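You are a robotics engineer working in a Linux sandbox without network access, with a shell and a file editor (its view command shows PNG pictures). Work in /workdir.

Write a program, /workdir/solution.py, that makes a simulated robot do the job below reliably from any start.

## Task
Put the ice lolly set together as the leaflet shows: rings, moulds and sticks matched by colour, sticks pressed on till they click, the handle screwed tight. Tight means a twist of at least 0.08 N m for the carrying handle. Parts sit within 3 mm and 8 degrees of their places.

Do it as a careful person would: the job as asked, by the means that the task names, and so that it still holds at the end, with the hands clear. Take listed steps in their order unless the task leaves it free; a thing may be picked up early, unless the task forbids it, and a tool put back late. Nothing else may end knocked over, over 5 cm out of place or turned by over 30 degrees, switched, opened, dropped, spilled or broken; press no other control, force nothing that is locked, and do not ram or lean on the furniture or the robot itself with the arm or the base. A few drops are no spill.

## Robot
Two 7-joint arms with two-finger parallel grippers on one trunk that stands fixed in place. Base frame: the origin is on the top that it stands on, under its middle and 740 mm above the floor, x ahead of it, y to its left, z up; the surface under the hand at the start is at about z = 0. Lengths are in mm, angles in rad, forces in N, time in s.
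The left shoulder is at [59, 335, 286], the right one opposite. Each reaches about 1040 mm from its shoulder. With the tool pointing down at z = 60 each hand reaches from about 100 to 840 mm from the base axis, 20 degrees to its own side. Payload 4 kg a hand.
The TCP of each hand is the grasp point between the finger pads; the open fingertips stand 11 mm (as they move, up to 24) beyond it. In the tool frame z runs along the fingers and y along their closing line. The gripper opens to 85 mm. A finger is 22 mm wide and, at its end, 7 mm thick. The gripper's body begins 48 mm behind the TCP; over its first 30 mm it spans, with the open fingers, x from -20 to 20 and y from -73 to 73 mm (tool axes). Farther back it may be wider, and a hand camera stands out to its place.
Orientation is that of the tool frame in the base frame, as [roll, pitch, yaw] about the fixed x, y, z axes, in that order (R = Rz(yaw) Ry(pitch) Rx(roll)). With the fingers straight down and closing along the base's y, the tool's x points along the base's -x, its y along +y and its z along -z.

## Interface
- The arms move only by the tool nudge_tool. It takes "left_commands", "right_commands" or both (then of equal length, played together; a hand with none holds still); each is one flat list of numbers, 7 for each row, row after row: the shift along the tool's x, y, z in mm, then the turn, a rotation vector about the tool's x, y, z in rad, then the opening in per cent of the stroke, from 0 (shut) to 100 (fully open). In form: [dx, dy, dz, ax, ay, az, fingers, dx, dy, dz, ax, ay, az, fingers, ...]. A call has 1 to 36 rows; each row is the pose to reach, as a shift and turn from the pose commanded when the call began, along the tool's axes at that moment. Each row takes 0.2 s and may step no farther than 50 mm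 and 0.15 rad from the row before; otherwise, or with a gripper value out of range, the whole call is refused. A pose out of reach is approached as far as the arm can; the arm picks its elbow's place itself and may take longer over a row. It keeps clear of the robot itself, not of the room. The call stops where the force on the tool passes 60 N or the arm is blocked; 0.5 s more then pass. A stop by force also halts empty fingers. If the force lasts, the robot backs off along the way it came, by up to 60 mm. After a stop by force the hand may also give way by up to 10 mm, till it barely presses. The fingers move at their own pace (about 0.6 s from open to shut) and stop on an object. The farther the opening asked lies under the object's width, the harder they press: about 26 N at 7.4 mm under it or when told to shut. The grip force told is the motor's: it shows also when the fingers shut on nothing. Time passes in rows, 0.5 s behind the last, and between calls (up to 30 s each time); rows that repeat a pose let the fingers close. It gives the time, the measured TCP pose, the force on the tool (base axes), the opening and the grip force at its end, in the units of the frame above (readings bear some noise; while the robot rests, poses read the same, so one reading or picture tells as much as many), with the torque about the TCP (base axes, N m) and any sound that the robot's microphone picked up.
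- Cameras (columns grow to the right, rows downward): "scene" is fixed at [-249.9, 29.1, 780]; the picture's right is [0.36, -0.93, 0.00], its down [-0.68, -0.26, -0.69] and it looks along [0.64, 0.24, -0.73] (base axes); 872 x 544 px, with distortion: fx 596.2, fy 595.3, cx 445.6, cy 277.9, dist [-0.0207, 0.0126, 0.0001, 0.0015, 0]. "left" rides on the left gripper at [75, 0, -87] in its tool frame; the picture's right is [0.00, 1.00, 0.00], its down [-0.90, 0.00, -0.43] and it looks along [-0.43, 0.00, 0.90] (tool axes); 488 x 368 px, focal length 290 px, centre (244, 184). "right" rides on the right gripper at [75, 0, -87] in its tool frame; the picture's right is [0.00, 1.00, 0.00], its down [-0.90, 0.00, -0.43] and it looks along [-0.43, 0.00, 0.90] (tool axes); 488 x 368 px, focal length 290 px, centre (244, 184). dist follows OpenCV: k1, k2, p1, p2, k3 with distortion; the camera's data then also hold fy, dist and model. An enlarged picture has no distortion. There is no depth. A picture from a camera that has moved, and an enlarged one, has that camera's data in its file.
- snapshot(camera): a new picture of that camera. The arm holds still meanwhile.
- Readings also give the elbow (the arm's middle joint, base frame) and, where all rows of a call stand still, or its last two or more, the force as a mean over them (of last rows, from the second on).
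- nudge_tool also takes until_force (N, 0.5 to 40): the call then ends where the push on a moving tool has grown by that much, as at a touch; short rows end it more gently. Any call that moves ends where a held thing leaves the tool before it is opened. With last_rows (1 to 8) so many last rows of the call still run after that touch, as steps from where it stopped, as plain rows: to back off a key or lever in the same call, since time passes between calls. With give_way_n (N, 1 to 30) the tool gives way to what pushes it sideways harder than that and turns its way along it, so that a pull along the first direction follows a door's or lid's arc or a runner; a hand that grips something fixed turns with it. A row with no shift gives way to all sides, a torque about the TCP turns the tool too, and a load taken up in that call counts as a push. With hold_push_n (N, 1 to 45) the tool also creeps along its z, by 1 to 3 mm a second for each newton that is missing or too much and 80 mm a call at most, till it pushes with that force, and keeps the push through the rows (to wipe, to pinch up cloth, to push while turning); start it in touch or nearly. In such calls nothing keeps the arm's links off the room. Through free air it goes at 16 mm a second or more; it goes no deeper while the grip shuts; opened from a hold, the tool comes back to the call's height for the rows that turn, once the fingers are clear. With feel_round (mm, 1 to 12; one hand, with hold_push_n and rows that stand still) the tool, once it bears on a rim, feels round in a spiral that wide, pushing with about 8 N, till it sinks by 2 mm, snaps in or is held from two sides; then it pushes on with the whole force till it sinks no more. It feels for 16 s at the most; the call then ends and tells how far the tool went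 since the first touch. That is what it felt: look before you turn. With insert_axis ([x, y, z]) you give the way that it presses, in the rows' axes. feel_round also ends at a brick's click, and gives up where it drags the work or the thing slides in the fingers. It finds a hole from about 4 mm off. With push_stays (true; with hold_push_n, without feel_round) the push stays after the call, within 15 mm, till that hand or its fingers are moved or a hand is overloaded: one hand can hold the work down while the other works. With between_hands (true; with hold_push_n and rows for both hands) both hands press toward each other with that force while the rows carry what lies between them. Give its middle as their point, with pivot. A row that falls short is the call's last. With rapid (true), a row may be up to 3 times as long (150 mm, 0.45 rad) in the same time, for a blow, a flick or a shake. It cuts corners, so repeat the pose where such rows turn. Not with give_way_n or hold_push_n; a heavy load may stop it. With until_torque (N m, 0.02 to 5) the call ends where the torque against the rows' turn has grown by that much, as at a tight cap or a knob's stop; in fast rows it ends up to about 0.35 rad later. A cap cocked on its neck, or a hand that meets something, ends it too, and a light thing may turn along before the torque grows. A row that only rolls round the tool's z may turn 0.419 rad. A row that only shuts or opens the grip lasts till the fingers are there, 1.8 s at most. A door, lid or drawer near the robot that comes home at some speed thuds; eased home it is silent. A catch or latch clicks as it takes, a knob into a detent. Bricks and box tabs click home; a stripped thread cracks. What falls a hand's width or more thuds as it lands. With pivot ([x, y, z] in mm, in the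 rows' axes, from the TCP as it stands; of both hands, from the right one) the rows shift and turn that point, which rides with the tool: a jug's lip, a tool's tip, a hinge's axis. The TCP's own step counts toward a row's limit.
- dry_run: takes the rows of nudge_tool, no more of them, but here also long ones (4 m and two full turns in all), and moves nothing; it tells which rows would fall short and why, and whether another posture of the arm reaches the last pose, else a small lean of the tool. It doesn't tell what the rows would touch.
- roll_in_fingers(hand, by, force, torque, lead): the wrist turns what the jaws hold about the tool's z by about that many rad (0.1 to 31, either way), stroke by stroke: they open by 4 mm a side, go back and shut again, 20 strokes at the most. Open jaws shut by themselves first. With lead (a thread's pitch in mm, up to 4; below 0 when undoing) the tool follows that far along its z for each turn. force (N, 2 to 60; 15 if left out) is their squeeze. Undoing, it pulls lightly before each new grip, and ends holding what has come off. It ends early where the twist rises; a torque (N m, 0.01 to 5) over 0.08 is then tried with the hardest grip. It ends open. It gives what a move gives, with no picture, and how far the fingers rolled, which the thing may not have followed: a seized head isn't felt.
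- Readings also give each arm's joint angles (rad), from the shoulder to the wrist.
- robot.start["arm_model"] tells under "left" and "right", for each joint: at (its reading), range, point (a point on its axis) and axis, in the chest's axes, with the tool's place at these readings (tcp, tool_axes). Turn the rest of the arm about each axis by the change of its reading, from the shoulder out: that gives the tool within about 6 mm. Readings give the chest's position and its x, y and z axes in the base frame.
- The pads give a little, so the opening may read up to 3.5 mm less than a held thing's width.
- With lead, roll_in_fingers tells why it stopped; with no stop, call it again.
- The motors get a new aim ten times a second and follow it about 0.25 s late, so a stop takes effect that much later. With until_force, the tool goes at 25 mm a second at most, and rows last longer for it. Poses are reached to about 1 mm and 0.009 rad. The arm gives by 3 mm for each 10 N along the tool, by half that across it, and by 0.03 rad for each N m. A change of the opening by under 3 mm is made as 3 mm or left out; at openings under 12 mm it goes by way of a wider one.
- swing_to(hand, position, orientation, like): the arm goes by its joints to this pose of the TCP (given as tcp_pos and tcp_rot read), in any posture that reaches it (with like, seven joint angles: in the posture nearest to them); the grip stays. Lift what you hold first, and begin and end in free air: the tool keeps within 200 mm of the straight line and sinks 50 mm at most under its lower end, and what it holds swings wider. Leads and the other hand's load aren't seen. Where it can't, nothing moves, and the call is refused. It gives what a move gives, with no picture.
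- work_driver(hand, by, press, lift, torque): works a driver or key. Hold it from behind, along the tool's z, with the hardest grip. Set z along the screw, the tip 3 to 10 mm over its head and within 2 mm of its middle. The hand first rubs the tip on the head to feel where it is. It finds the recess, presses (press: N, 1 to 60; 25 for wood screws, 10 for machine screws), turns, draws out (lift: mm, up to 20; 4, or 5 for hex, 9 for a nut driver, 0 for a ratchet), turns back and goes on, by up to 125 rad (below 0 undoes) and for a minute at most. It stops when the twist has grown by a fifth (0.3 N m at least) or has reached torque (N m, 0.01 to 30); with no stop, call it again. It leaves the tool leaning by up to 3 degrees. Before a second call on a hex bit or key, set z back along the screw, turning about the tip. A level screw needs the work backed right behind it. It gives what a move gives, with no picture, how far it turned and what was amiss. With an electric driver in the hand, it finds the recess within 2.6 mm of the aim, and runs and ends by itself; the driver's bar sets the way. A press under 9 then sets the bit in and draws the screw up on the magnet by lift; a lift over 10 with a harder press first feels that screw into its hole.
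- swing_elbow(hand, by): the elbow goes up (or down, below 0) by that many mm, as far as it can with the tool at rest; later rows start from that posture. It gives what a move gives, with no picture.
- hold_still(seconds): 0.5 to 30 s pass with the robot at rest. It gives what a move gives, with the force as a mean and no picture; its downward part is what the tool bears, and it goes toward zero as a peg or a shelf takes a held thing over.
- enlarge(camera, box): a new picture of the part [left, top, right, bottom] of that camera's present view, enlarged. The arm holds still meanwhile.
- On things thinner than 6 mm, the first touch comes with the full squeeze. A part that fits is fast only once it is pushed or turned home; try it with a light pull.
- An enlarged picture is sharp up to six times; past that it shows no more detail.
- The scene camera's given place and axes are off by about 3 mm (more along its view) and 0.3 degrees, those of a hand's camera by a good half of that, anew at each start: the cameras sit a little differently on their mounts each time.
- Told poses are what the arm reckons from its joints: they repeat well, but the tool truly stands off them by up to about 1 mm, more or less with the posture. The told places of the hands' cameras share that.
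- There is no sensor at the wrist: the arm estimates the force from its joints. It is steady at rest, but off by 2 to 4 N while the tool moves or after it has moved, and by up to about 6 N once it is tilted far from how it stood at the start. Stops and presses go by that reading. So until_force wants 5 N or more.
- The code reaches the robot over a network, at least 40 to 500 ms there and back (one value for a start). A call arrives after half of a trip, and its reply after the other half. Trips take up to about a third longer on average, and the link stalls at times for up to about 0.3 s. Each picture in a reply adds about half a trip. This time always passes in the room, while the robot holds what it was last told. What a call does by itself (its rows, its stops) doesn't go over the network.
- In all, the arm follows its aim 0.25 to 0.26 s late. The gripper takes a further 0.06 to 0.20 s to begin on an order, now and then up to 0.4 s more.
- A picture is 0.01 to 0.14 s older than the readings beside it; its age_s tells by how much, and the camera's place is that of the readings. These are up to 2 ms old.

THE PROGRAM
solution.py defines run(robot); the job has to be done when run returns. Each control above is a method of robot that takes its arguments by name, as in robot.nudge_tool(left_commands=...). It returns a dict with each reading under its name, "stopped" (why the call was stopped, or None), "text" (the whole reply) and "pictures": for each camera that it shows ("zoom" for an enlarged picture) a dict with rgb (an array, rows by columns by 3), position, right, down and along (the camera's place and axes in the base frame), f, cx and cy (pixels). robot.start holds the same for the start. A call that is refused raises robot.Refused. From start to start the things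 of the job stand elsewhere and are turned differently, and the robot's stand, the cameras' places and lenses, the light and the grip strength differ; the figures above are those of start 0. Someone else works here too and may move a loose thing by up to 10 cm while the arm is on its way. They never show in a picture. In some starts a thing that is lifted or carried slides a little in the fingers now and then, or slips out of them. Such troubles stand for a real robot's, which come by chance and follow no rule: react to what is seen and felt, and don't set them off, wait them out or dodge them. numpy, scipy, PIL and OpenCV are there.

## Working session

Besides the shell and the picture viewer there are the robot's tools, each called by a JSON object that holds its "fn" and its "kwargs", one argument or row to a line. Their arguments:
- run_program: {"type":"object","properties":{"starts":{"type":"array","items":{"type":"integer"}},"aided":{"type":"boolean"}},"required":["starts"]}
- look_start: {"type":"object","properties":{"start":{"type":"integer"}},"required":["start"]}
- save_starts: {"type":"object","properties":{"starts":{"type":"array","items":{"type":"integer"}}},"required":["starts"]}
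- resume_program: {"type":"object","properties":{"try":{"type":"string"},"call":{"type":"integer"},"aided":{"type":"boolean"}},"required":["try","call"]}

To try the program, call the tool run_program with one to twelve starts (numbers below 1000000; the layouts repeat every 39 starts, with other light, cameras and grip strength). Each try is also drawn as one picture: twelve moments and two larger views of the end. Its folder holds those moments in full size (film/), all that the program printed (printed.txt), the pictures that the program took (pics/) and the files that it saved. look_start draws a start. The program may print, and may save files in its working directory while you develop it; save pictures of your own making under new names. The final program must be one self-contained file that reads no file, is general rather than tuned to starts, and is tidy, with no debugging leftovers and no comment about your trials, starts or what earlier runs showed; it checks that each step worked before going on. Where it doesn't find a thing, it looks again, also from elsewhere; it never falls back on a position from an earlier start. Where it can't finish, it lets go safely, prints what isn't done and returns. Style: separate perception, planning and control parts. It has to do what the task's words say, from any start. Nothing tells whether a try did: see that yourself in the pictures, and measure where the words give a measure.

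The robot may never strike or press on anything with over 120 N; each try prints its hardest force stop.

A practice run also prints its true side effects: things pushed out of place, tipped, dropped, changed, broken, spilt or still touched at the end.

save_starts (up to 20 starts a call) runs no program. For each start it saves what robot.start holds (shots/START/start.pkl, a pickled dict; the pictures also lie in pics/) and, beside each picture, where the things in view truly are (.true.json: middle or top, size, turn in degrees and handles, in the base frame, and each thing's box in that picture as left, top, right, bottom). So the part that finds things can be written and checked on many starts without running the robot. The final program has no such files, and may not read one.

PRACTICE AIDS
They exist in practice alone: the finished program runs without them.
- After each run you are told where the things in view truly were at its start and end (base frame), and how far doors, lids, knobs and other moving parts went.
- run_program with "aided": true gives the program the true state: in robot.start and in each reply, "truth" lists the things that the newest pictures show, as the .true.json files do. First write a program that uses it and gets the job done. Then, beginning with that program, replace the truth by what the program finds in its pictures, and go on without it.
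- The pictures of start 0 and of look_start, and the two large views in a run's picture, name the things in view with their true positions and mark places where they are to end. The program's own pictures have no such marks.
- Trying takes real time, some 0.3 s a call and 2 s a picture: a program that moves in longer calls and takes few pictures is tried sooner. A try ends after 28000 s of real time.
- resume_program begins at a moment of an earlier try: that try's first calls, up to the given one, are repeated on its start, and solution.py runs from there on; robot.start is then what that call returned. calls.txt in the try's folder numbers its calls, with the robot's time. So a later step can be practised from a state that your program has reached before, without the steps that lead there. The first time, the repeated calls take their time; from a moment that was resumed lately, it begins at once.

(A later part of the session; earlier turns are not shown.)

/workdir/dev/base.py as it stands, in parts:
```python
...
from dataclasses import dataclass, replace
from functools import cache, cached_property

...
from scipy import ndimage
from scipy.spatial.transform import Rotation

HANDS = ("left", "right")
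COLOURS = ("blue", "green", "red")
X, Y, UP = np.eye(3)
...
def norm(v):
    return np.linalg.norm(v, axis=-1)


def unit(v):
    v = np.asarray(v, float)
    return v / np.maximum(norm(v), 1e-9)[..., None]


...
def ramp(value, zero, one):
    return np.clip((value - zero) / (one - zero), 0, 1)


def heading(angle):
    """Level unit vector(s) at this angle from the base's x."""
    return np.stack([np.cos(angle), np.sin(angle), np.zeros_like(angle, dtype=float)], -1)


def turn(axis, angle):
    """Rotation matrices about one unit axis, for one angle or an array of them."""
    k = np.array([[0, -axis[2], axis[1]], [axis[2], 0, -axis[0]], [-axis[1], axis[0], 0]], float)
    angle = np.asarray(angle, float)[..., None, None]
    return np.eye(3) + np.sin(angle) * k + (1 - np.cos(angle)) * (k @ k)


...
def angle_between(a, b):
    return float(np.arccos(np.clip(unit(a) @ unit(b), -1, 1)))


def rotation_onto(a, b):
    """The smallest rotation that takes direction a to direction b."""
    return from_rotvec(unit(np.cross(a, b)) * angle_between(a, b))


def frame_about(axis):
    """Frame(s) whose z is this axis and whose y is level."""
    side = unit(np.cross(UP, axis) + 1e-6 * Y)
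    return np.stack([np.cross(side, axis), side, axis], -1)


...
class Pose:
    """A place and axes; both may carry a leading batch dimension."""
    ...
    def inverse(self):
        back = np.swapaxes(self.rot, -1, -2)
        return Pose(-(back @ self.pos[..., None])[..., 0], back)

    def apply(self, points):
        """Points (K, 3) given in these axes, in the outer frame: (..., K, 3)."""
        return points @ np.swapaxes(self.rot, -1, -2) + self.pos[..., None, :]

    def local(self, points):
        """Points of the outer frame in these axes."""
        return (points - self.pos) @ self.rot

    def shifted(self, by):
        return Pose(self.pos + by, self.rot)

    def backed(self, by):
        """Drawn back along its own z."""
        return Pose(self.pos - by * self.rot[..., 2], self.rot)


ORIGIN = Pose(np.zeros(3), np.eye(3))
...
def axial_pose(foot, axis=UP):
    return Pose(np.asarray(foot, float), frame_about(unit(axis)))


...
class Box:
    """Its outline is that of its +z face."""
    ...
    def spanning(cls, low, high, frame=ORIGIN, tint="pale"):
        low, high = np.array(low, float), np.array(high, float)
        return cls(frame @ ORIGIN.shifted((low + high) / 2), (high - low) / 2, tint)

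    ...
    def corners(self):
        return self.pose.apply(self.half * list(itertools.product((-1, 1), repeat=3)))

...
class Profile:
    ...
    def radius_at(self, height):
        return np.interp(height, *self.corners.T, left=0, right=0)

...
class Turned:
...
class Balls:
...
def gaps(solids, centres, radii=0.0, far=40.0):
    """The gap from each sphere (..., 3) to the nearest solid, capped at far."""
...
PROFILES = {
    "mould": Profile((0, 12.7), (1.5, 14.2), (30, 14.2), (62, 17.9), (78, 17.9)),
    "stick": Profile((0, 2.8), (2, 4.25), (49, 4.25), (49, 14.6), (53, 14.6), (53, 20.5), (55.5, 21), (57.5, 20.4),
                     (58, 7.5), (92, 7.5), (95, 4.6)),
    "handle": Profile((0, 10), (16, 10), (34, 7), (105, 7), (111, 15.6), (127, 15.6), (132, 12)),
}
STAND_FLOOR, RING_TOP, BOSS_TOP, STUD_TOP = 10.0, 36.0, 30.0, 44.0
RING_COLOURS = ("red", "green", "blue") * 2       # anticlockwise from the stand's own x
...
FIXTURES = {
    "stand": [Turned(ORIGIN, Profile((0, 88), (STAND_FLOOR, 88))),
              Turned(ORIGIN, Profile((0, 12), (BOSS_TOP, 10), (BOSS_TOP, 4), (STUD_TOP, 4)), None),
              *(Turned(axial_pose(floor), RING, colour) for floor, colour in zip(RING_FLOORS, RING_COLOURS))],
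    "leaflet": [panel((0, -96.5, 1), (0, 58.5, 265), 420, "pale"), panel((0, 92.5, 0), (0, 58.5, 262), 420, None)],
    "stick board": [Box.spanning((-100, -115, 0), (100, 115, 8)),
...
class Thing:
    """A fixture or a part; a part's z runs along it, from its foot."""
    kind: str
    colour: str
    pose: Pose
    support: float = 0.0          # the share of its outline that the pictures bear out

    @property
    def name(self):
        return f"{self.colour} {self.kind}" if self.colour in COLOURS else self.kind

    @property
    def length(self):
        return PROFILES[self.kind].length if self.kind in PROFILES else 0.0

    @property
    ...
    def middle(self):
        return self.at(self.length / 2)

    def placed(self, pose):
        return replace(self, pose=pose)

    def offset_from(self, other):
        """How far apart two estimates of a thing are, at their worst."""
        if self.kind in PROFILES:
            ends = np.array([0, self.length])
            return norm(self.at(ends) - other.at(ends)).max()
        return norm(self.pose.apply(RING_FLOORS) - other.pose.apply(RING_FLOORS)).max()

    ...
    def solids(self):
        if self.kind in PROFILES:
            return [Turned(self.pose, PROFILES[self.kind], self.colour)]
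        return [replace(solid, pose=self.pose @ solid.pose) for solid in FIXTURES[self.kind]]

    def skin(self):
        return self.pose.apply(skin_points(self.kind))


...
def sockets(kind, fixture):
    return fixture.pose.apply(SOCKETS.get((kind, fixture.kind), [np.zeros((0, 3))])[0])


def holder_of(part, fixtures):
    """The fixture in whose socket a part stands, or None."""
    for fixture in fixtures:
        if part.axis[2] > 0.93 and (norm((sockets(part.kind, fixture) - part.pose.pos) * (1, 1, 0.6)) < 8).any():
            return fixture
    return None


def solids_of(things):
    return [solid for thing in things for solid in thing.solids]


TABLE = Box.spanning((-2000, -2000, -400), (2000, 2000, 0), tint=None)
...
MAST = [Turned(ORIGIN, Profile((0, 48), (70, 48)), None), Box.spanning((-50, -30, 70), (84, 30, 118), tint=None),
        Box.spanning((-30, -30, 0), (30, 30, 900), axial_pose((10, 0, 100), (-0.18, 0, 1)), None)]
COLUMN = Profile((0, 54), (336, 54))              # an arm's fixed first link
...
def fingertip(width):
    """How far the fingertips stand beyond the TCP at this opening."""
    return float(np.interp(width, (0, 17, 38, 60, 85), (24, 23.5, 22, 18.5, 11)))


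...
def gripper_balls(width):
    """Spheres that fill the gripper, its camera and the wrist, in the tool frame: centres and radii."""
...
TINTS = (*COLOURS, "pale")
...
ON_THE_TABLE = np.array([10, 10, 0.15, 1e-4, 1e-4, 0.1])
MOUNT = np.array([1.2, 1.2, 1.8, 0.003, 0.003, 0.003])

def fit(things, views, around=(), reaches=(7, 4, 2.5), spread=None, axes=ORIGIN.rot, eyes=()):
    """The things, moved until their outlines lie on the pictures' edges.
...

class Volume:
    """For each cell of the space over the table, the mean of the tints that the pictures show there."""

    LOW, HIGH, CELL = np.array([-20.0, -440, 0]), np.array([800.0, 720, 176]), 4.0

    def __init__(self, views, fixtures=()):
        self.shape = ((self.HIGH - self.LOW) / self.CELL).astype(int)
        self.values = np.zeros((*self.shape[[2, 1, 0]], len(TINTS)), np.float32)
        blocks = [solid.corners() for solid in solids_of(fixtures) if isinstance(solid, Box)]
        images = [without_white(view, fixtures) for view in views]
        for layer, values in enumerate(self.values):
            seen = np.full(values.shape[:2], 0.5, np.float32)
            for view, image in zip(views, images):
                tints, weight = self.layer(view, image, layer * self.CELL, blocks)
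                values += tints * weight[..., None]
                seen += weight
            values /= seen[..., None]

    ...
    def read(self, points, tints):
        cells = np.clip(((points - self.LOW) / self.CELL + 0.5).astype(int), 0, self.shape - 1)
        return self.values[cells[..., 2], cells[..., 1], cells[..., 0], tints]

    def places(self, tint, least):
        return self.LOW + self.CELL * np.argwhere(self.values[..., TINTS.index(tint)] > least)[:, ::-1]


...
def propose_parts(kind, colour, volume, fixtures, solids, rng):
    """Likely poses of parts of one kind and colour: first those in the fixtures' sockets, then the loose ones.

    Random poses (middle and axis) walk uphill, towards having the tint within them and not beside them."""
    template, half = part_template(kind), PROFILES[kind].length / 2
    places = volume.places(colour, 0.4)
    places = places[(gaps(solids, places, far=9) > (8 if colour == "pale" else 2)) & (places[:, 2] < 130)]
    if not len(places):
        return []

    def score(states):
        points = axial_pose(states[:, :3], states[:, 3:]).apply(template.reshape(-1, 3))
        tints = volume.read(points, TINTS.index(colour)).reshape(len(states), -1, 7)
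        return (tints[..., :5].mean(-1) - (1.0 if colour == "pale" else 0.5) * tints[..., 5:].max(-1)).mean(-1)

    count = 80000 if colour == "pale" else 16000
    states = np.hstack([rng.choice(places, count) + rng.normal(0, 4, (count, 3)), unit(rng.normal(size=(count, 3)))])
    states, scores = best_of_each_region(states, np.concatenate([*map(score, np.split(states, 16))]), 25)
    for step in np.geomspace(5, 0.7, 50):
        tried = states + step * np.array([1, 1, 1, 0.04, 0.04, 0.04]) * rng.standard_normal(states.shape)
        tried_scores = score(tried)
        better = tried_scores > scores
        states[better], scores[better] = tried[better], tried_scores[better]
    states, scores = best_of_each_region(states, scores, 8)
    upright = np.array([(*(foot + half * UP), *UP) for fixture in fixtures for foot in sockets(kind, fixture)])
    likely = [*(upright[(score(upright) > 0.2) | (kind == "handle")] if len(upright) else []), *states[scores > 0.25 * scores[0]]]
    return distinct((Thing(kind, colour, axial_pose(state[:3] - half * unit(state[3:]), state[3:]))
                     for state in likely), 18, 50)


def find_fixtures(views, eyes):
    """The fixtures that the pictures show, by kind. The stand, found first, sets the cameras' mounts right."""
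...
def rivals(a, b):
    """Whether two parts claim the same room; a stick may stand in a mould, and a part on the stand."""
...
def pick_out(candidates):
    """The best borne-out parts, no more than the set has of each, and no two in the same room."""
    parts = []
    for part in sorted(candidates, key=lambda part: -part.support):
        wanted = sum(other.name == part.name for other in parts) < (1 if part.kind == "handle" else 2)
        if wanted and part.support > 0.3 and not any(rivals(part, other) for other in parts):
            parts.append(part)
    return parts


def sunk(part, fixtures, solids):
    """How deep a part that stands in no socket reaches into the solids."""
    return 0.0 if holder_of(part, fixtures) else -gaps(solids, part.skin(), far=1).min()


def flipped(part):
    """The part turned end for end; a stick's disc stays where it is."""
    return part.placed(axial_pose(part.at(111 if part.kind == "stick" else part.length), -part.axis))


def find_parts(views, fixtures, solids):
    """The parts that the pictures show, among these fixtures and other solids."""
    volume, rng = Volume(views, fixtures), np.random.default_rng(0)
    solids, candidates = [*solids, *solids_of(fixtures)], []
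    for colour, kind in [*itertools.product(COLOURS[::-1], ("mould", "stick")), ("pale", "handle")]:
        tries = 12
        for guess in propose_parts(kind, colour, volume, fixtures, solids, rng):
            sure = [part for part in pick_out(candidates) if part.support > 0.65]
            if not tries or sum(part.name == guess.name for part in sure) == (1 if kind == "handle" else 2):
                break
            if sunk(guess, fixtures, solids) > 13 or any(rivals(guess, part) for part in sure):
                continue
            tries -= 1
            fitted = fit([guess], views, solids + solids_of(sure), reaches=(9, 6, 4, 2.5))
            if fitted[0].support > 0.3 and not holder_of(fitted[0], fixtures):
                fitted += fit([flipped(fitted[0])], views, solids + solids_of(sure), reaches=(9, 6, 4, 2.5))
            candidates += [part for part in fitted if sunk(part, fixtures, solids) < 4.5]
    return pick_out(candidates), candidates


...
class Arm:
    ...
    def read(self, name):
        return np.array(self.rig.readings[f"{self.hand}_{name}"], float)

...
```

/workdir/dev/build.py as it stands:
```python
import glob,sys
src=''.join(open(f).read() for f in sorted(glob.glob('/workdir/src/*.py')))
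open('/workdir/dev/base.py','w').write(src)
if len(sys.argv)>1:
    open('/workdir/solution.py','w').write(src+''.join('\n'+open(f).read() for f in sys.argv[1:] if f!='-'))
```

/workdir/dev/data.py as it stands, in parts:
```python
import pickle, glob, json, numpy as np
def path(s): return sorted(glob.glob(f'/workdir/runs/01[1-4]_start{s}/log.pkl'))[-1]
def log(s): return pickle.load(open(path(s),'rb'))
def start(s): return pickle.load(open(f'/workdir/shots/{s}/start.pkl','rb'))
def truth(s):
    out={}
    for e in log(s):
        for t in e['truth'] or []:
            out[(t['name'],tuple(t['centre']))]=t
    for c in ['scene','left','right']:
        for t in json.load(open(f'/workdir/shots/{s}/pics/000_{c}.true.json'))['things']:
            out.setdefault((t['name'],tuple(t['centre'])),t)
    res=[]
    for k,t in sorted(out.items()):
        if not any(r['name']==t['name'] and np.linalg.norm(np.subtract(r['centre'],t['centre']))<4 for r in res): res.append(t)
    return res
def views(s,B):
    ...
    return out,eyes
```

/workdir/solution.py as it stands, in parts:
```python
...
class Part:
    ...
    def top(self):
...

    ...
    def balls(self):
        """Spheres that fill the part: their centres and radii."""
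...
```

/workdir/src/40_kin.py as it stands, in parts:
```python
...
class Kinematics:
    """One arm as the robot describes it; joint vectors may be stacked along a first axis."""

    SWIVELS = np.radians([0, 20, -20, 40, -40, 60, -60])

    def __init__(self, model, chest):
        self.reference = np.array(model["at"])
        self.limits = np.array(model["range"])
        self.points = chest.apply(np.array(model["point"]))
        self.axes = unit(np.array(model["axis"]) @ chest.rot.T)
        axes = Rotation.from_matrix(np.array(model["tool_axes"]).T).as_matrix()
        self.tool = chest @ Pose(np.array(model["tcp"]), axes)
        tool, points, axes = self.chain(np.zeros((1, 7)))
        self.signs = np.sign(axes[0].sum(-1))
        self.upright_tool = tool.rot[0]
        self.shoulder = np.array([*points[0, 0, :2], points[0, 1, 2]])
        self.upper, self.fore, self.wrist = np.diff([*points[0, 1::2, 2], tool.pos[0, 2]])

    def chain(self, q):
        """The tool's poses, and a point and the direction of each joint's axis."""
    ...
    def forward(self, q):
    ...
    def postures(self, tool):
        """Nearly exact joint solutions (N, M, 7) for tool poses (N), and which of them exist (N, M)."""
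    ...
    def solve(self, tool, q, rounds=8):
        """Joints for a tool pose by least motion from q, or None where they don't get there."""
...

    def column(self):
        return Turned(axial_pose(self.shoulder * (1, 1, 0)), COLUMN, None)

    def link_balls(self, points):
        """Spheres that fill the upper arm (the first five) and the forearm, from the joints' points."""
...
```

View /workdir/v/a.png

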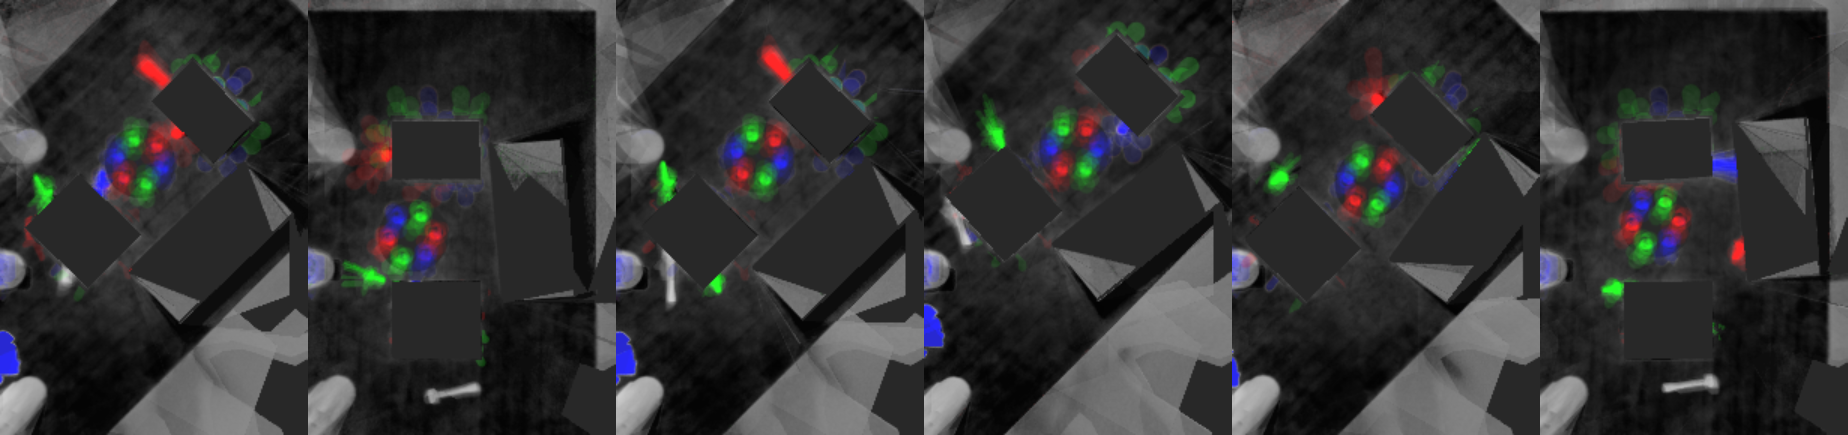

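```bash
cd /workdir && python3 - <<'E'
import re
p='src/10_shapes.py'; s=open(p).read()
s=s.replace('''    support: float = 0.0          # the share of its outline that the pictures bear out
''','''    support: float = 0.0          # the share of its outline that the pictures bear out
    load: tuple = ()              # parts that move with a fixture, in its frame
''')
s=s.replace('''        return [replace(solid, pose=self.pose @ solid.pose) for solid in FIXTURES[self.kind]]
''','''        return [replace(solid, pose=self.pose @ solid.pose) for solid in FIXTURES[self.kind] + solids_of(self.load)]
''')
s=s.replace('''    def offset_from(self, other):''','''    def carried(self, by):
        """The thing as it stands when the frame that it is given in has this pose."""
        return self.placed(by @ self.pose)

    def offset_from(self, other):''')
open(p,'w').write(s)

p='src/30_find.py'; s=open(p).read()
s=s.replace('''        for layer, values in enumerate(self.values):
            seen = np.full(values.shape[:2], 0.5, np.float32)
            for view, image in zip(views, images):''','''        self.seen = np.full(self.values.shape[:3], 0.5, np.float32)
        for layer, (values, seen) in enumerate(zip(self.values, self.seen)):
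            for view, image in zip(views, images):''')
s=s.replace('''    def places(self, tint, least):
        return self.LOW + self.CELL * np.argwhere(self.values[..., TINTS.index(tint)] > least)[:, ::-1]
''','''    def places(self, chosen):
        """The places of the cells chosen by a mask that begins at the table."""
        return self.LOW + self.CELL * np.argwhere(chosen)[:, ::-1]
''')
s=s.replace("places = volume.places(colour, 0.4)","places = volume.places(volume.values[..., TINTS.index(colour)] > 0.4)")
a=s.index('def find_parts(')
s=s[:a]+'''def find_parts(views, volume, fixtures, solids, known):
    """The parts that the pictures show among these fixtures and other solids; known parts are tried first."""
    solids, rng = [*solids, *solids_of(fixtures)], np.random.default_rng(0)
    candidates = [part for part in (fit(known, views, solids) if known else []) if part.support > SURE - 0.15]
    for colour, kind in [*itertools.product(COLOURS[::-1], ("mould", "stick")), ("pale", "handle")]:
        tries = 12
        for guess in propose_parts(kind, colour, volume, fixtures, solids, rng):
            sure = [part for part in pick_out(candidates) if part.support > SURE]
            if not tries or sum(part.name == guess.name for part in sure) == COUNTS[kind]:
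                break
            if sunk(guess, fixtures, solids) > 13 or any(rivals(guess, part) for part in sure):
                continue
            tries -= 1
            fitted = fit([guess], views, solids + solids_of(sure), reaches=(9, 6, 4, 2.5))
            if fitted[0].support > 0.3 and not holder_of(fitted[0], fixtures):
                fitted += fit([flipped(fitted[0])], views, solids + solids_of(sure), reaches=(9, 6, 4, 2.5))
            candidates += [part for part in fitted if sunk(part, fixtures, solids) < 4.5]
    return pick_out(candidates)


def find_wall(volume, leaflet):
    """The wall behind the leaflet: it begins at the line where the table's wood gives way to a paler tint."""
    along, across = np.arange(-800, 800, 8.0)[:, None], np.arange(90, 320, 4.0)[:, None, None]
    best, wall = -np.inf, None
    for skew in np.radians(np.arange(-20, 21)):
        frame = leaflet.pose @ Pose(np.zeros(3), turn(UP, skew))
        pale = volume.read(frame.apply(along * X + across * Y), TINTS.index("pale")).mean(-1)
        steps = pale[4:] - pale[:-4]
        if steps.max() > best:
            best, start = steps.max(), across[steps.argmax()].item()
            wall = Box.spanning((-1500, start, 0), (1500, start + 300, 1500), frame, None)
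    return wall


def find_bare_table(volume):
    """Places on a coarse grid where there is nothing but the table's wood for 90 mm round."""
    bare = (np.abs(volume.values[0]).sum(-1) < 0.3) & (volume.seen[0] > 1)
    roomy = ndimage.distance_transform_edt(np.pad(bare, 1))[1:-1, 1:-1] * volume.CELL > 90
    grid = np.zeros_like(roomy)
    grid[::5, ::5] = True
    return volume.places((roomy & grid)[None])


def find_clutter(volume, solids):
    """Balls round the broad patches of colour on the table that are none of these solids."""
    patches = ndimage.binary_opening(volume.values[0, ..., :len(COLOURS)].max(-1) > 0.8, iterations=5)
    places = volume.places(patches[None])[::10]
    places = places[gaps(solids, places, far=60) > 50]
    return [Balls(places + 15 * UP, np.full(len(places), 35.0))] if len(places) else []
'''
s=s.replace("< (1 if part.kind == \"handle\" else 2)","< COUNTS[part.kind]")
s=s.replace('''class Volume:''','''SURE = 0.7                        # the support from which on a part isn't looked for any more


class Volume:''',1)
open(p,'w').write(s)
p='src/10_shapes.py'; s=open(p).read()
s=s.replace('''STAND_FLOOR, RING_TOP,''','''COUNTS = {"mould": 2, "stick": 2, "handle": 1}    # of each colour
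STAND_FLOOR, RING_TOP,''',1)
open(p,'w').write(s)
E
cat > src/35_scene.py <<'E'


# ======================================================================================
# Perception: the scene as far as it is known
# ======================================================================================

class Seat(NamedTuple):
    """A place on the stand: for a mould or a stick at one of the rings, or for the handle."""
    kind: str
    index: int = 0

    @property
    def colour(self):
        return "pale" if self.kind == "handle" else RING_COLOURS[self.index]


class Scene:
    """The fixtures, the parts that are in no hand, and the surroundings."""

    def __init__(self, columns):
        self.robot = [*MAST, *columns]
        self.fixtures, self.parts = {}, []
        self.surroundings, self.bare = [TABLE], np.zeros((0, 3))

    @property
    def stand(self):
        return self.fixtures["stand"]

    def solids(self, *without):
        things = [thing for thing in (*self.fixtures.values(), *self.parts) if thing not in without]
        return [*self.surroundings, *self.robot, *solids_of(things)]

    def seated(self, seat):
        """The part as it is to stand in a seat."""
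        return Thing(seat.kind, seat.colour, axial_pose(sockets(seat.kind, self.stand)[seat.index]))

    def seat_of(self, part):
        if holder_of(part, [self.stand]):
            seat = Seat(part.kind, int(norm(sockets(part.kind, self.stand) - part.pose.pos).argmin()))
            return seat if seat.colour == part.colour else None
        return None

    def occupants(self):
        return {seat: part for part in self.parts if (seat := self.seat_of(part))}

    def loose(self):
        return [part for part in self.parts if not self.seat_of(part)]

    def revise(self, old, new):
        self.parts[self.parts.index(old)] = new

    def move_stand(self, pose):
        """Takes the stand, with all that it carries, to be at this pose."""
        change = pose @ self.stand.pose.inverse()
        for part in self.occupants().values():
            self.revise(part, part.carried(change))
        self.fixtures["stand"] = self.stand.placed(pose)

    def check_stand(self, views, around=()):
        """Fits the stand and its load to close pictures; tells whether they show it."""
        occupants = self.occupants()
        load = tuple(self.seated(seat).carried(self.stand.pose.inverse()) for seat in occupants if seat.kind != "handle")
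        stand, = fit([replace(self.stand, load=load)], views, [*self.solids(self.stand, *occupants.values()), *around],
                     reaches=(8, 5, 3, 2), spread=CLOSE_UP_FIXTURE)
        if stand.support > 0.4:
            self.move_stand(stand.pose)
        return stand.support > 0.4

    def take_in(self, views, eyes):
        """Finds everything anew in pictures of the whole table; tells whether they show the fixtures."""
        found = find_fixtures(views, eyes)
        if "stand" in found and "stand" in self.fixtures:
            pose = found["stand"].pose
            if pose.rot[:, 0] @ self.stand.pose.rot[:, 0] < 0:       # it looks the same from opposite sides
                pose = Pose(pose.pos, pose.rot @ turn(UP, np.pi))
            self.move_stand(pose)
            del found["stand"]
        self.fixtures.update(found)
        if len(self.fixtures) < len(FIXTURES):
            return False
        fixtures = list(self.fixtures.values())
        volume = Volume(views, fixtures)
        parts = find_parts(views, volume, fixtures, [TABLE, *self.robot], self.parts)
        things = fit([*fixtures, *parts], views, self.robot, reaches=(3, 2), eyes=eyes)
        self.fixtures, self.parts = dict(zip(self.fixtures, things)), things[len(fixtures):]
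        self.surroundings = [TABLE, find_wall(volume, self.fixtures["leaflet"]),
                             *find_clutter(volume, [*self.robot, *solids_of(things)])]
        self.bare = find_bare_table(volume)
        return True
E
sed -i 's/^from functools import cache, cached_property/from functools import cache, cached_property\nfrom typing import NamedTuple/' src/00_head.py
sed -i 's/^from scipy.spatial.transform import Rotation/from scipy.sparse.csgraph import dijkstra\nfrom scipy.spatial.transform import Rotation/' src/00_head.py
sed -i 's/^MOUNT = np.array/CLOSE_UP_FIXTURE = np.array([10, 10, 0.5, 0.002, 0.002, 0.1])\nMOUNT = np.array/' src/20_view.py
cat v/t6_a.txt v/t6_b.txt | sort -n | tail -3
cat > dev/t6.py <<'E'
import sys,time,pickle; sys.path.insert(0,'dev')
import data,cv2,numpy as np, base as B
from base import *
cv2.setNumThreads(1)
N={'stand':'lolly stand','leaflet':'lolly leaflet','stick board':'stick board','mould board':'mould board','mould':'lolly mould','stick':'lolly stick','handle':'carrying handle'}
for s in map(int,sys.argv[1:]):
    views,eyes=data.views(s,B); TT=data.truth(s); T={t['name']:t for t in TT}
    t0=time.time(); sc=Scene([Turned(axial_pose((59,y,0)),COLUMN,None) for y in (335,-335)])
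    sc.take_in(views,list(eyes.values())); t3=time.time()
    pickle.dump(dict(fixtures={k:(v.pose.pos,v.pose.rot) for k,v in sc.fixtures.items()},parts=[(p.kind,p.colour,p.pose.pos,p.pose.rot) for p in sc.parts],
      wall=(sc.surroundings[1].pose.pos,sc.surroundings[1].pose.rot,sc.surroundings[1].half),clutter=[(b.centres,b.radii) for b in sc.surroundings[2:]],bare=sc.bare),open(f'v/scene{s}.pkl','wb'))
    def err(p): return min(norm(p.middle-t['centre']) for t in TT if t['name']==N[p.kind])
    ps=sc.parts; e=np.array([err(p) for p in ps])
    bad=[f'{p.name}{p.middle.round()} e{x:.0f} s{p.support:.2f}' for p,x in zip(ps,e) if x>5]
    miss=[(t['name'],t['centre'],t['tilt']) for t in TT if t['name'] in('lolly mould','lolly stick','carrying handle') and min(norm(p.middle-t['centre']) for p in ps)>5]
    w=sc.surroundings[1]; n=w.pose.rot[:,1]
    print(s,f'{len(ps)} e{np.median(e):.1f} wall {np.degrees(np.arctan2(n[1],n[0])):.0f} {w.pose.pos@n-w.half[1]:.0f} bare {len(sc.bare)} clutter',[(len(b.centres),*b.centres.mean(0)[:2].round().tolist()) for b in sc.surroundings[2:]],*bad,*miss,flush=True)
E
export OMP_NUM_THREADS=1 OPENBLAS_NUM_THREADS=1; python3 dev/build.py; (nohup python3 dev/t6.py $(seq 0 2 38) > v/t6_a.txt 2>&1 &) ; (nohup python3 dev/t6.py $(seq 1 2 37) > v/t6_b.txt 2>&1 &); sleep 100; cat v/t6_?.txt
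```

```text
36 48s 1 2 1 1 | 13/19 e1.3 min0.74 false0.57
37 55s 1 1 1 1 | 13/26 e1.6 min0.66 false0.51
38 40s 2 1 3 2 | 13/20 e1.9 min0.83 false0.63
0 13 e1.1 wall -45 485 bare 152 clutter []
2 13 e0.7 wall -45 435 bare 153 clutter []
1 13 e0.9 wall -45 435 bare 185 clutter []
3 13 e1.6 wall 1 741 bare 260 clutter []
```

```bash
cd /workdir && python3 - <<'E'
p='src/30_find.py'; s=open(p).read()
s=s.replace("patches = ndimage.binary_opening(volume.values[0, ..., :len(COLOURS)].max(-1) > 0.8, iterations=5)\n    places = volume.places(patches[None])[::10]","patches = ndimage.binary_opening(volume.values[0, ..., :len(COLOURS)].max(-1) > 0.7, iterations=4)\n    places = volume.places(patches[None])[::10]")
open(p,'w').write(s)
E
cat > src/50_route.py <<'E'


# ======================================================================================
# Planning: room for an arm, and routes through it
# ======================================================================================

class Space:
    """Where one arm may go among solids. Joint vectors are stacked along a first axis."""

    MARGIN = 25.0                                                 # kept on a route, where its ends allow
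    LEVERS = np.array([700, 700, 450, 550, 350, 350, 110])        # the farthest anything moves for each rad

    def __init__(self, kinematics, solids):
        self.kinematics, self.solids = kinematics, solids
        self.beside_column = [solid for solid in solids if solid is not kinematics.column]

    def link_gaps(self, q):
        """The least gap of the arm's links to the solids, and of the hand to its own upper arm."""
        tool, points, _ = self.kinematics.chain(q)
        centres, radii = self.kinematics.link_balls(points)
        hand = tool.apply(np.array([(0, 0, -40), (20, 0, -125)]))
        own = norm(hand[:, :, None] - centres[:, None, :5]).min((1, 2)) - radii[0] - 80
        return np.minimum(gaps(self.beside_column, centres, radii, far=60).min(-1), own)

    def arm_gaps(self, q, balls):
        """The least gap of the whole arm, whose hand and load fill these balls."""
        centres, radii = balls
        hand = gaps(self.solids, self.kinematics.chain(q)[0].apply(centres), radii, far=self.MARGIN + 5).min(-1)
        return np.minimum(hand, self.link_gaps(q) - 5)

    def posture_costs(self, q):
        """What joint vectors cost for being near a joint's stop or near the solids; infinite if too near."""
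        room, gap = self.kinematics.room(q), self.link_gaps(q)
        costs = 3 * ramp(room, 0.45, 0.05) ** 2 + 3 * ramp(gap, 60, 15) ** 2
        return np.where((room > 0.07) & (gap > 15), costs, np.inf)

    def best_postures(self, tools, now):
        """For each row of tool poses (N, K) the posture that serves them all best: cost and joints (N, K, 7)."""
        count, along = tools.pos.shape[:2]
        q, exists = self.kinematics.postures(Pose(tools.pos.reshape(-1, 3), tools.rot.reshape(-1, 3, 3)))
        q, exists = q.reshape(count, along, -1, 7), exists.reshape(count, along, -1)
        costs = np.full(exists.shape, np.inf)
        steady = np.broadcast_to((exists.all(1) & (np.ptp(q, axis=1).max(-1) < 1.2))[:, None], exists.shape)
        costs[steady] = self.posture_costs(q[steady])
        costs = costs.max(1) + self.kinematics.AWKWARDNESS + 0.12 * np.abs(q[:, 0] - now).max(-1)
        best = costs.argmin(1)
        return costs[np.arange(count), best], q[np.arange(count), :, best]

    def raised(self, q):
        """Postures that have the tool straight above where it is at q."""
        tool, found = self.kinematics.forward(q), []
        for height in (50, 120, 220):
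            q = self.kinematics.solve(tool.shifted(height * UP), q)
            if q is None:
                break
            found.append(q)
        return found

    def scattered(self, start, goal, count, rng):
        """Random postures: some between the two given, some anywhere high over the table."""
        between = start + rng.random((count, 7)) * (goal - start) + rng.normal(0, 0.3, (count, 7))
        places = self.kinematics.shoulder * (0, 0.6, 0) + rng.uniform((150, -350, 280), (550, 350, 560), (count, 3))
        axes = frame_about(unit(rng.normal(0, 0.35, (count, 3)) - UP)) @ turn(UP, rng.uniform(0, 2 * np.pi, count))
        q, exists = self.kinematics.postures(Pose(places, axes))
        return [*between, *q[np.arange(count), (rng.random(exists.shape) * exists).argmax(1)]]

    def route(self, start, goal, balls, rng):
        """Postures from start to goal between which the joints may swing evenly, or None."""
        ends = np.array([start, goal])
        end_gaps = self.arm_gaps(ends, balls)

        def is_clear(q):
            away = np.abs(q[:, None] - ends) @ self.LEVERS
            wanted = np.minimum(self.MARGIN, (np.minimum(end_gaps - 3, 12) + 0.08 * away).min(-1))
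            return self.arm_gaps(q, balls) > wanted

        nodes, checked = [start, goal], {}
        for extra in (0, 30, 120):
            fresh = np.array(self.scattered(start, goal, extra, rng) if extra else
                             [(start + goal) / 2, *itertools.chain(*map(self.raised, (*ends, (start + goal) / 2)))])
            nodes += list(fresh[(self.kinematics.room(fresh) > 0.05) & is_clear(fresh)])
            steps = np.abs(np.array(nodes)[:, None] - nodes)
            lengths = steps.max(-1) + steps @ self.LEVERS / 1000 + 0.3
            for _ in range(400):
                for (a, b), clear in checked.items():
                    lengths[a, b] = lengths[b, a] = lengths[a, b] * clear
                before = dijkstra(lengths, indices=1, return_predecessors=True)[1]
                if before[0] < 0:
                    break
                path = [0]
                while path[-1] != 1:
                    path.append(before[path[-1]])
                for a, b in map(sorted, zip(path, path[1:])):
                    if (a, b) not in checked:
                        checked[a, b] = is_clear(np.linspace(nodes[a], nodes[b], int(steps[a, b] @ self.LEVERS / 16) + 3)).all()
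                    if not checked[a, b]:
                        break
                else:
                    return [nodes[index] for index in path]
        return None
E
cat > src/52_holds.py <<'E'


# ======================================================================================
# Planning: ways to hold a part, and to get at it
# ======================================================================================

STANDOFF = 110.0                  # a straight way in or out is this long
SPINS = Pose(np.zeros((24, 3)), turn(UP, np.arange(24) * np.pi / 12))
# The straight stretches that the fingers may take a part by: from, to.
SHANKS = {"mould": [(62, 78)], "stick": [(59, 93), (4, 48)], "handle": [(111, 127), (34, 105)]}


@dataclass(eq=False)
class Hold:
    tool: Pose                    # in the part's frame
    width: float
    cost: float

    @property
    def slant(self):
        """The angle between the fingers and the part; 0 is straight from the part's top."""
        return angle_between(-self.tool.rot[:, 2], UP)


def make_hold(kind, shank, height, slant, depth):
    """The fingers round a shank, with the part's axis at this height depth mm beyond the TCP; None if that fails."""
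    profile = PROFILES[kind]
    width = round(2 * float(profile.radius_at(np.mean(shank))))
    tool = Pose(height * UP, turn(Y, np.pi + slant)).backed(depth)
    x, _, z = tool.local(np.outer(np.arange(*shank), UP)).T
    bite = np.minimum(11 - np.abs(x), np.minimum(fingertip(width) - z, z + 12))
    centres, radii = gripper_balls(width + 4)
    swept = np.vstack([tool.backed(by).apply(centres) for by in (-1, 6, 15, 30)])
    if bite.max() < 4 or gaps([Turned(ORIGIN, profile)], swept, np.tile(radii, 4)).min() < 0.5:
        return None
    return Hold(tool, width, 2 * ramp(bite.max(), 10, 3) ** 2 + ramp((bite > 0).sum(), 16, 6))


@cache
def axial_holds(kind):
    """The hold straight from the top, which presses and screws."""
    return [make_hold(kind, SHANKS[kind][0], {"mould": 74, "stick": 84.5, "handle": 129}[kind], 0.0, 0)]


@cache
def all_holds(kind):
    holds = list(axial_holds(kind))
    for shank, slant, depth in itertools.product(SHANKS[kind], np.radians(range(15, 151, 15)), (6, 12, 16, 20)):
        for height in np.linspace(shank[0] + 8, shank[1] - 8, 1 + (shank[1] - shank[0]) // 17):
            holds += [make_hold(kind, shank, height, side * slant, depth) for side in (1, -1)]
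    return [hold for hold in holds if hold]


def way_out(part, solids):
    """The direction in which a part comes away most freely, or None where something lies on it."""
    ways = unit([UP, *(UP + lean * heading(angle) for lean in (0.3, 0.8) for angle in np.arange(8) * np.pi / 4)])
    lifts = np.array([3, 6, 10, 16, 25, 40, 60, 85, STANDOFF])
    gap = gaps(solids, part.skin() + (ways[:, None] * lifts[:, None])[:, :, None], far=8).min(-1)
    merit = np.where(gap.min(-1) > -2, gap.mean(-1) + 6 * ways[:, 2], -np.inf)
    return ways[merit.argmax()] if np.isfinite(merit.max()) else None


def crowding(tools, moves, width, solids):
    """What tool poses (N) cost for how near the gripper comes to the solids when it shifts by moves (N, K, 3)."""
    centres, radii = gripper_balls(width)
    wanted = np.interp(centres[:, 2], (-130, -30, 10), (22, 10, 6))
    gap = gaps(solids, tools.apply(centres)[:, None] + moves[:, :, None], radii, far=wanted.max())
    share = (gap / wanted).min((1, 2), initial=1)
    return np.where(share > 0.22, 6 * (1 - share) ** 2, np.inf)


@dataclass(eq=False)
class Access:
    """How an arm gets at a part in one pose: the bare hand comes and goes along the fingers, the part along way."""
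    hand: str
    part: Thing
    hold: Hold
    tool: Pose
    opening: float
    way: np.ndarray
    backed: np.ndarray            # the joints at the far end of either way
    lifted: np.ndarray
    cost: float

    def tool_at(self, part):
        """The tool's pose for the same hold on the part, when that is found to lie a little differently."""
        spin = rotation_onto(self.part.axis, part.axis)
        return Pose(part.pose.pos + spin @ (self.tool.pos - self.part.pose.pos), spin @ self.tool.rot)


def free_tools(part, holds, way, solids):
    """The spins of holds of one width that leave room for the gripper: hold's index, tool, opening, cost."""
    width = round(holds[0].width)
    tools = part.pose @ SPINS @ Pose(np.array([[hold.tool.pos] for hold in holds]),
                                     np.array([[hold.tool.rot] for hold in holds]))
    index, spin = np.nonzero(tools.rot[..., 2, 2] < -0.1)
    tools = tools[index, spin]
    free = np.isfinite(crowding(tools, np.zeros((len(index), 1, 3)), width, solids))
    index, tools = index[free], tools[free]
    costs = crowding(tools, np.broadcast_to(np.outer((0, 12, 30, 60, STANDOFF), way), (len(index), 5, 3)), width, solids)
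    backing = -np.array([0, 12, 30, 60, STANDOFF])[:, None] * tools.rot[:, None, :, 2]
    openings = width + np.array([20, 10])
    open_costs = np.array([crowding(tools, backing, opening, solids) for opening in openings]) + [[0], [0.7]]
    costs = np.maximum(costs, open_costs.min(0)) + 0.8 * np.arccos(np.clip(-tools.rot[:, 2, 2], -1, 1)) ** 2
    free = np.isfinite(costs)
    return index[free], tools[free], openings[open_costs.argmin(0)][free], costs[free]
E
cat > src/54_plan.py <<'E'


# ======================================================================================
# Planning: what to move next, and how
# ======================================================================================

# How the fingers may slant to a part at most when it is put into its seat.
SEATING_SLANT = {"mould": np.radians(65), "stick": np.radians(80), "handle": np.radians(65)}
RESTING_TILT = {"mould": np.radians(86.5), "stick": np.radians(72.6), "handle": np.radians(87.1)}
DETOUR = 3.5                      # what it costs to set a part down on its way


@dataclass(eq=False)
class Transfer:
    """A part is taken, and put into a seat or, with none, on the table."""
    take: Access
    put: Access
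    seat: Seat | None
    cost: float


def cheapest(options):
    return min(filter(None, options), key=lambda option: option.cost, default=None)


def resting(part, place, tilt, yaw):
    """The part at rest on the table, its middle over a place and its axis at this tilt from the upright."""
    axis = np.cos(tilt) * UP + np.sin(tilt) * heading(yaw)
    heights, radii = PROFILES[part.kind].corners.T
    foot = place - part.length / 2 * axis * (1, 1, 0) + (radii * np.sin(tilt) - heights * np.cos(tilt)).max() * UP
    return part.placed(axial_pose(foot, axis))


class Planner:
    """Plans in a scene for arms that tell their kinematics and joints."""

    def __init__(self, scene, arms):
        self.scene, self.arms = scene, arms
        self.shunned = []         # the hands and tool poses with which something went wrong

    def shun(self, access):
        self.shunned.append((access.hand, access.tool))

    def accesses(self, part, holds, solids, hands=HANDS):
        """The best access to a part with each hand and hold that has one."""
        way = UP if holder_of(part, self.scene.fixtures.values()) else way_out(part, solids)
        found = {}
        for width in {hold.width for hold in holds} if way is not None else ():
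            group = [hold for hold in holds if hold.width == width]
            index, tools, openings, costs = free_tools(part, group, way, solids)
            ends = Pose(np.stack([tools.pos, tools.backed(STANDOFF).pos, tools.pos + STANDOFF * way], 1),
                        np.repeat(tools.rot[:, None], 3, 1))
            for hand in hands if len(index) else ():
                arm = self.arms[hand]
                totals, joints = Space(arm.kinematics, solids).best_postures(ends, arm.joints)
                totals += costs + self.aversion(hand, tools)
                for k in sorted(np.flatnonzero(np.isfinite(totals)), key=lambda k: -totals[k]):
                    hold = group[index[k]]
                    found[hand, hold] = Access(hand, part, hold, tools[k], float(openings[k]), way, *joints[k, 1:], totals[k])
        return found

    def aversion(self, hand, tools):
        """What tool poses cost for being like those with which this hand has failed."""
        return sum(4 * ramp(norm(tools.pos - tool.pos), 40, 15) * ramp(norm(norm(tools.rot - tool.rot)), 1.0, 0.2)
                   for failed, tool in self.shunned if failed == hand)

    def takes(self, part, holds, solids):
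        """The best accesses to a part, one for each hand, slant and side."""
        best = {}
        for access in self.accesses(part, holds, solids).values():
            key = access.hand, access.hold.width, round(access.hold.tool.rot[0, 2], 2), access.hold.slant > np.pi / 2
            if key not in best or access.cost + access.hold.cost < best[key].cost + best[key].hold.cost:
                best[key] = access
        return list(best.values())

    def transfer(self, takes, goal, seat, solids):
        """The cheapest transfer that begins with one of these takes and ends with the part as the goal stands."""
        if seat:
            takes = [take for take in takes if take.hold.slant < SEATING_SLANT[goal.kind]
                     and (goal.kind != "stick" or take.hold.width > 12)]
        puts = self.accesses(goal, list({take.hold: None for take in takes}), solids, {take.hand for take in takes})
        return cheapest(Transfer(take, put, seat, take.cost + take.hold.cost + put.cost + bool(seat) * take.hold.slant)
                        for take in takes if (put := puts.get((take.hand, take.hold))))

    def direct(self, part, seat):
        """The cheapest transfer of a part straight into a seat."""
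        solids, goal = self.scene.solids(part), self.scene.seated(seat)
        best = self.transfer(self.takes(part, axial_holds(part.kind), solids), goal, seat, solids)
        if best and best.cost < 3:
            return best
        return self.transfer(self.takes(part, all_holds(part.kind), solids), goal, seat, solids)

    def rests(self, part, solids):
        """Poses in which a part may be set down on bare table, well apart from each other, the roomiest first."""
        places = self.scene.bare
        room = gaps([solid for solid in solids if solid is not TABLE], places + 30 * UP, far=130)
        reach = np.min([np.abs(norm((places - arm.kinematics.shoulder)[:, :2]) - 430) for arm in self.arms.values()], 0)
        merit = room - 0.2 * reach - 0.12 * norm(places - self.scene.stand.pose.pos) - 0.05 * norm(places - part.middle)
        spots = []
        for place in places[[k for k in np.argsort(-merit) if room[k] > 75]]:
            if len(spots) < 3 and all(norm(place - spot) > 160 for spot in spots):
                spots.append(place)
        upright = [resting(part, spot, 0.0, 0.0) for spot in spots if part.kind == "mould"]
        return upright + [resting(part, spot, RESTING_TILT[part.kind], yaw)
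                          for spot in spots for yaw in np.arange(8) * np.pi / 4]

    def aside(self, takes, seat, solids, beat=np.inf):
        """The cheapest transfer to the table from where a part goes on into a seat, if it costs less than beat."""
        best = None
        floor = min((take.cost + take.hold.cost for take in takes), default=np.inf) + DETOUR
        for rest in self.rests(takes[0].part, solids) if floor < beat else ():
            first = self.transfer(takes, rest, None, solids)
            if first and first.cost + DETOUR < beat:
                holds = axial_holds(rest.kind) if rest.axis[2] > 0.9 else all_holds(rest.kind)
                then = self.transfer(self.takes(rest, holds, solids), self.scene.seated(seat), seat, solids)
                if then and first.cost + then.cost + DETOUR < beat:
                    beat = first.cost + then.cost + DETOUR
                    best = replace(first, cost=beat)
                    if beat < floor + 4:
                        break
        return best

    def indirect(self, part, seat, beat=np.inf):
        solids = self.scene.solids(part)
        return self.aside(self.takes(part, all_holds(part.kind), solids), seat, solids, beat)
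E
python3 - <<'E'
p='/workdir/src/40_kin.py'; s=open(p).read()
s=s.replace('''    SWIVELS = np.radians([0, 20, -20, 40, -40, 60, -60])
''','''    SWIVELS = np.radians([0, 20, -20, 40, -40, 60, -60])          # of the elbow, from its highest place
    AWKWARDNESS = np.add.outer([0, 0.3, 1.5, 1.8], 1.5 * SWIVELS ** 2).ravel()       # of each of postures()
''')
s=s.replace('''    def column(self):
        return Turned(axial_pose(self.shoulder * (1, 1, 0)), COLUMN, None)

''','')
s=s.replace('''        self.upper, self.fore,''','''        self.column = Turned(axial_pose(self.shoulder * (1, 1, 0)), COLUMN, None)
        self.upper, self.fore,''')
open(p,'w').write(s)
E
cat >> dev/data.py <<'E'
def world(s,B):
    import types
    st=start(s); chest=B.Pose(np.array(st['chest position']),np.array(st['chest axes']).T)
    arms={h:types.SimpleNamespace(hand=h,kinematics=B.Kinematics(st['arm_model'][h],chest),joints=np.array(st[h+'_joint angles'])) for h in B.HANDS}
    sc=B.Scene([a.kinematics.column for a in arms.values()]); d=pickle.load(open(f'/workdir/v/scene{s}.pkl','rb'))
    sc.fixtures={k:B.Thing(k,'pale',B.Pose(*v)) for k,v in d['fixtures'].items()}
    sc.parts=[B.Thing(k,c,B.Pose(p,r)) for k,c,p,r in d['parts']]
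    p,r,h=d['wall']; sc.surroundings=[B.TABLE,B.Box(B.Pose(p,r),h,None),*[B.Balls(*b) for b in d['clutter']]]; sc.bare=d['bare']
    return sc,arms
E
cat > dev/t11.py <<'E'
import sys,time; sys.path.insert(0,'dev')
import data,base as B
from base import *
for k in PROFILES: print(k,len(all_holds(k)),axial_holds(k)[0].cost if axial_holds(k)[0] else None, sorted({round(np.degrees(h.slant)) for h in all_holds(k)}))
for s in map(int,sys.argv[1:]):
    sc,arms=data.world(s,B); pl=Planner(sc,arms)
    for p in sc.parts:
        t0=time.time(); o=[]
        for i in ([0] if p.kind=='handle' else [i for i in range(6) if RING_COLOURS[i]==p.colour]):
            t=pl.direct(p,Seat(p.kind,i)); o.append(t and f'{t.take.hand[0]} a{np.degrees(t.take.hold.slant):.0f} c{t.cost:.1f}({t.take.cost:.1f},{t.take.hold.cost:.1f},{t.put.cost:.1f})')
        print(s,p.name,p.middle.round(),f'tilt{np.degrees(np.arccos(p.axis[2])):.0f}',o,f'{time.time()-t0:.1f}s')
E
export OMP_NUM_THREADS=1 OPENBLAS_NUM_THREADS=1; python3 dev/build.py; python3 dev/t11.py 0; cat v/t6_?.txt | sort -n | awk '{printf "%s:%s/%s/%s ", $1,$5,$6,$8}'
```

```text
mould 75 0.0 [0, 15, 30, 45, 60, 75, 90, 105, 120, 135, 150]
stick 223 0.0 [0, 15, 30, 45, 60, 75, 90, 105, 120, 135, 150]
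handle 313 0.0 [0, 15, 30, 45, 60, 75, 90, 105, 120, 135, 150]
0 green mould [496. 495.  46.] tilt1 ['l a0 c0.9(0.1,0.0,0.9)', 'l a0 c0.2(0.1,0.0,0.1)'] 0.4s
0 blue mould [545. 445.  47.] tilt1 ['l a0 c2.3(0.1,0.0,2.2)', 'l a0 c0.1(0.1,0.0,0.1)'] 0.5s
0 red mould [448. 361.  39.] tilt0 ['l a0 c0.2(0.1,0.0,0.1)', 'l a0 c1.2(0.1,0.0,1.1)'] 0.6s
0 red stick [300. 102.  59.] tilt0 ['l a0 c0.2(0.1,0.0,0.1)', 'r a0 c0.1(0.1,0.0,0.1)'] 0.7s
0 green stick [250.  52.  59.] tilt0 ['l a0 c0.7(0.1,0.0,0.5)', 'r a0 c0.2(0.1,0.0,0.1)'] 0.9s
0 red stick [ 98. 103.  30.] tilt112 ['r a75 c12.3(7.9,1.0,2.0)', None] 4.5s
0 green stick [104. 214.  17.] tilt73 ['r a75 c5.2(1.5,0.1,2.3)', 'r a75 c9.6(1.5,0.1,6.7)'] 2.0s
0 green mould [594. 396.  47.] tilt0 ['l a0 c0.9(0.1,0.0,0.9)', 'l a0 c0.2(0.1,0.0,0.1)'] 0.5s
0 blue stick [201. 102.  59.] tilt1 ['r a0 c1.8(0.1,0.0,1.7)', 'l a0 c1.0(0.9,0.0,0.1)'] 0.7s
0 blue mould [544. 345.  47.] tilt1 ['l a0 c2.3(0.1,0.0,2.2)', 'l a0 c0.1(0.1,0.0,0.1)'] 0.4s
0 blue stick [254. 217.  23.] tilt112 [None, None] 1.6s
0 red mould [391. 519.  17.] tilt86 ['l a45 c2.4(0.7,0.1,0.8)', 'l a45 c2.4(0.7,0.1,0.8)'] 1.5s
0 handle [167.  29.  19.] tilt92 ['l a60 c4.7(1.3,1.1,1.2)'] 1.8s
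0:-45/485/152 1:-45/435/185 2:-45/435/153 3:1/741/260 4:-45/486/176 5:-46/438/154 6:-45/488/155 7:-45/489/193 
```

```bash
cd /workdir && cat > dev/t12.py <<'E'
import sys,time; sys.path.insert(0,'dev')
import data,base as B
from base import *
def pc(pl,p,solids):
    t=pl.takes(p,all_holds(p.kind),solids)
    return min([a.cost+a.hold.cost for a in t],default=99)
for s in map(int,sys.argv[1:]):
    sc,arms=data.world(s,B); pl=Planner(sc,arms); o=[]
    M=[sc.seated(Seat('mould',i)) for i in range(6)]; S=[sc.seated(Seat('stick',i)) for i in range(6)]
    ms=[p for p in sc.parts if p.kind=='mould']; ss=[p for p in sc.parts if p.kind=='stick']
    for p in sc.parts:
        if holder_of(p,sc.fixtures.values()): continue
        now=pc(pl,p,sc.solids(p))
        if p.kind=='mould': c=[now]
        else: c=[now,pc(pl,p,sc.solids(p,*ms)+solids_of(M)),pc(pl,p,sc.solids(p,*ms,*ss)+solids_of(M+S))]
        if max(c)>3.5: o.append(f"{p.name}({p.middle[0]:.0f},{p.middle[1]:.0f},t{np.degrees(np.arccos(p.axis[2])):.0f}) "+'/'.join(f'{x:.1f}' for x in c))
    print(s,'; '.join(o),flush=True)
E
sleep 500; cat v/t6_?.txt | wc -l
```

```text
36
```

```bash
cd /workdir && sleep 60; cat v/t6_?.txt | sort -n | awk '{printf "%s:%s/%s/%s/%s%s%s ", $1,$2,$5,$6,$8,$10,$13}'; export OMP_NUM_THREADS=1 OPENBLAS_NUM_THREADS=1; python3 dev/t12.py $(seq 0 2 38) > v/a.txt & python3 dev/t12.py $(seq 1 2 37) > v/b.txt; wait; cat v/a.txt v/b.txt | sort -n
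```

```text
0:13/-45/485/152[] 1:13/-45/435/185[] 2:13/-45/435/153[] 3:13/1/741/260[] 4:13/-45/486/176[] 5:13/-46/438/154[] 6:13/-45/488/155[] 7:13/-45/489/193[] 8:13/-45/487/116[] 9:13/-45/485/219[] 10:13/-45/440/185[] 11:13/-45/486/201[] 12:13/-45/487/216[(34, 13:13/-44/488/195[] 14:13/-45/489/192[] 15:13/-45/438/169[] 16:13/-44/488/145[] 17:13/-45/485/144[] 18:13/-0/734/281[] 19:13/-44/493/195[(36, 20:13/-45/486/226[] 21:13/-45/538/166[(60, 22:13/-45/435/153[] 23:13/-46/485/196[] 24:13/-44/487/155[] 25:13/-47/487/151[] 26:13/-45/486/194[] 27:13/0/739/290[] 28:13/-45/484/175[] 29:13/0/741/255[] 30:13/-45/438/163[] 31:13/-45/486/175[] 32:13/-45/537/184[(57, 33:13/-45/486/165[] 34:13/-44/490/145[] 35:13/-45/493/152[] 36:13/-45/488/180[] 37:13/-45/488/175[] 38:13/-46/486/183[] 0 blue stick(254,217,t112) 2.4/99.0/3.7
1 
2 
3 
4 green stick(212,251,t110) 0.8/1.6/4.2
5 
6 handle(137,110,t87) 99.0/99.0/99.0
7 
8 green stick(282,330,t111) 0.2/1.7/4.1
9 
10 green stick(248,341,t111) 0.2/2.4/4.4
11 
12 
13 
14 
15 red stick(118,202,t111) 4.5/4.5/4.5
16 
17 
18 
19 
20 
21 
22 
23 
24 
25 
26 
27 
28 
29 
30 blue mould(477,355,t87) 6.1
31 red stick(112,137,t116) 3.7/3.7/3.7
32 
33 
34 
35 handle(137,106,t87) 99.0/99.0/5.6
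36 handle(96,50,t85) 99.0/99.0/99.0
37 
38 
```

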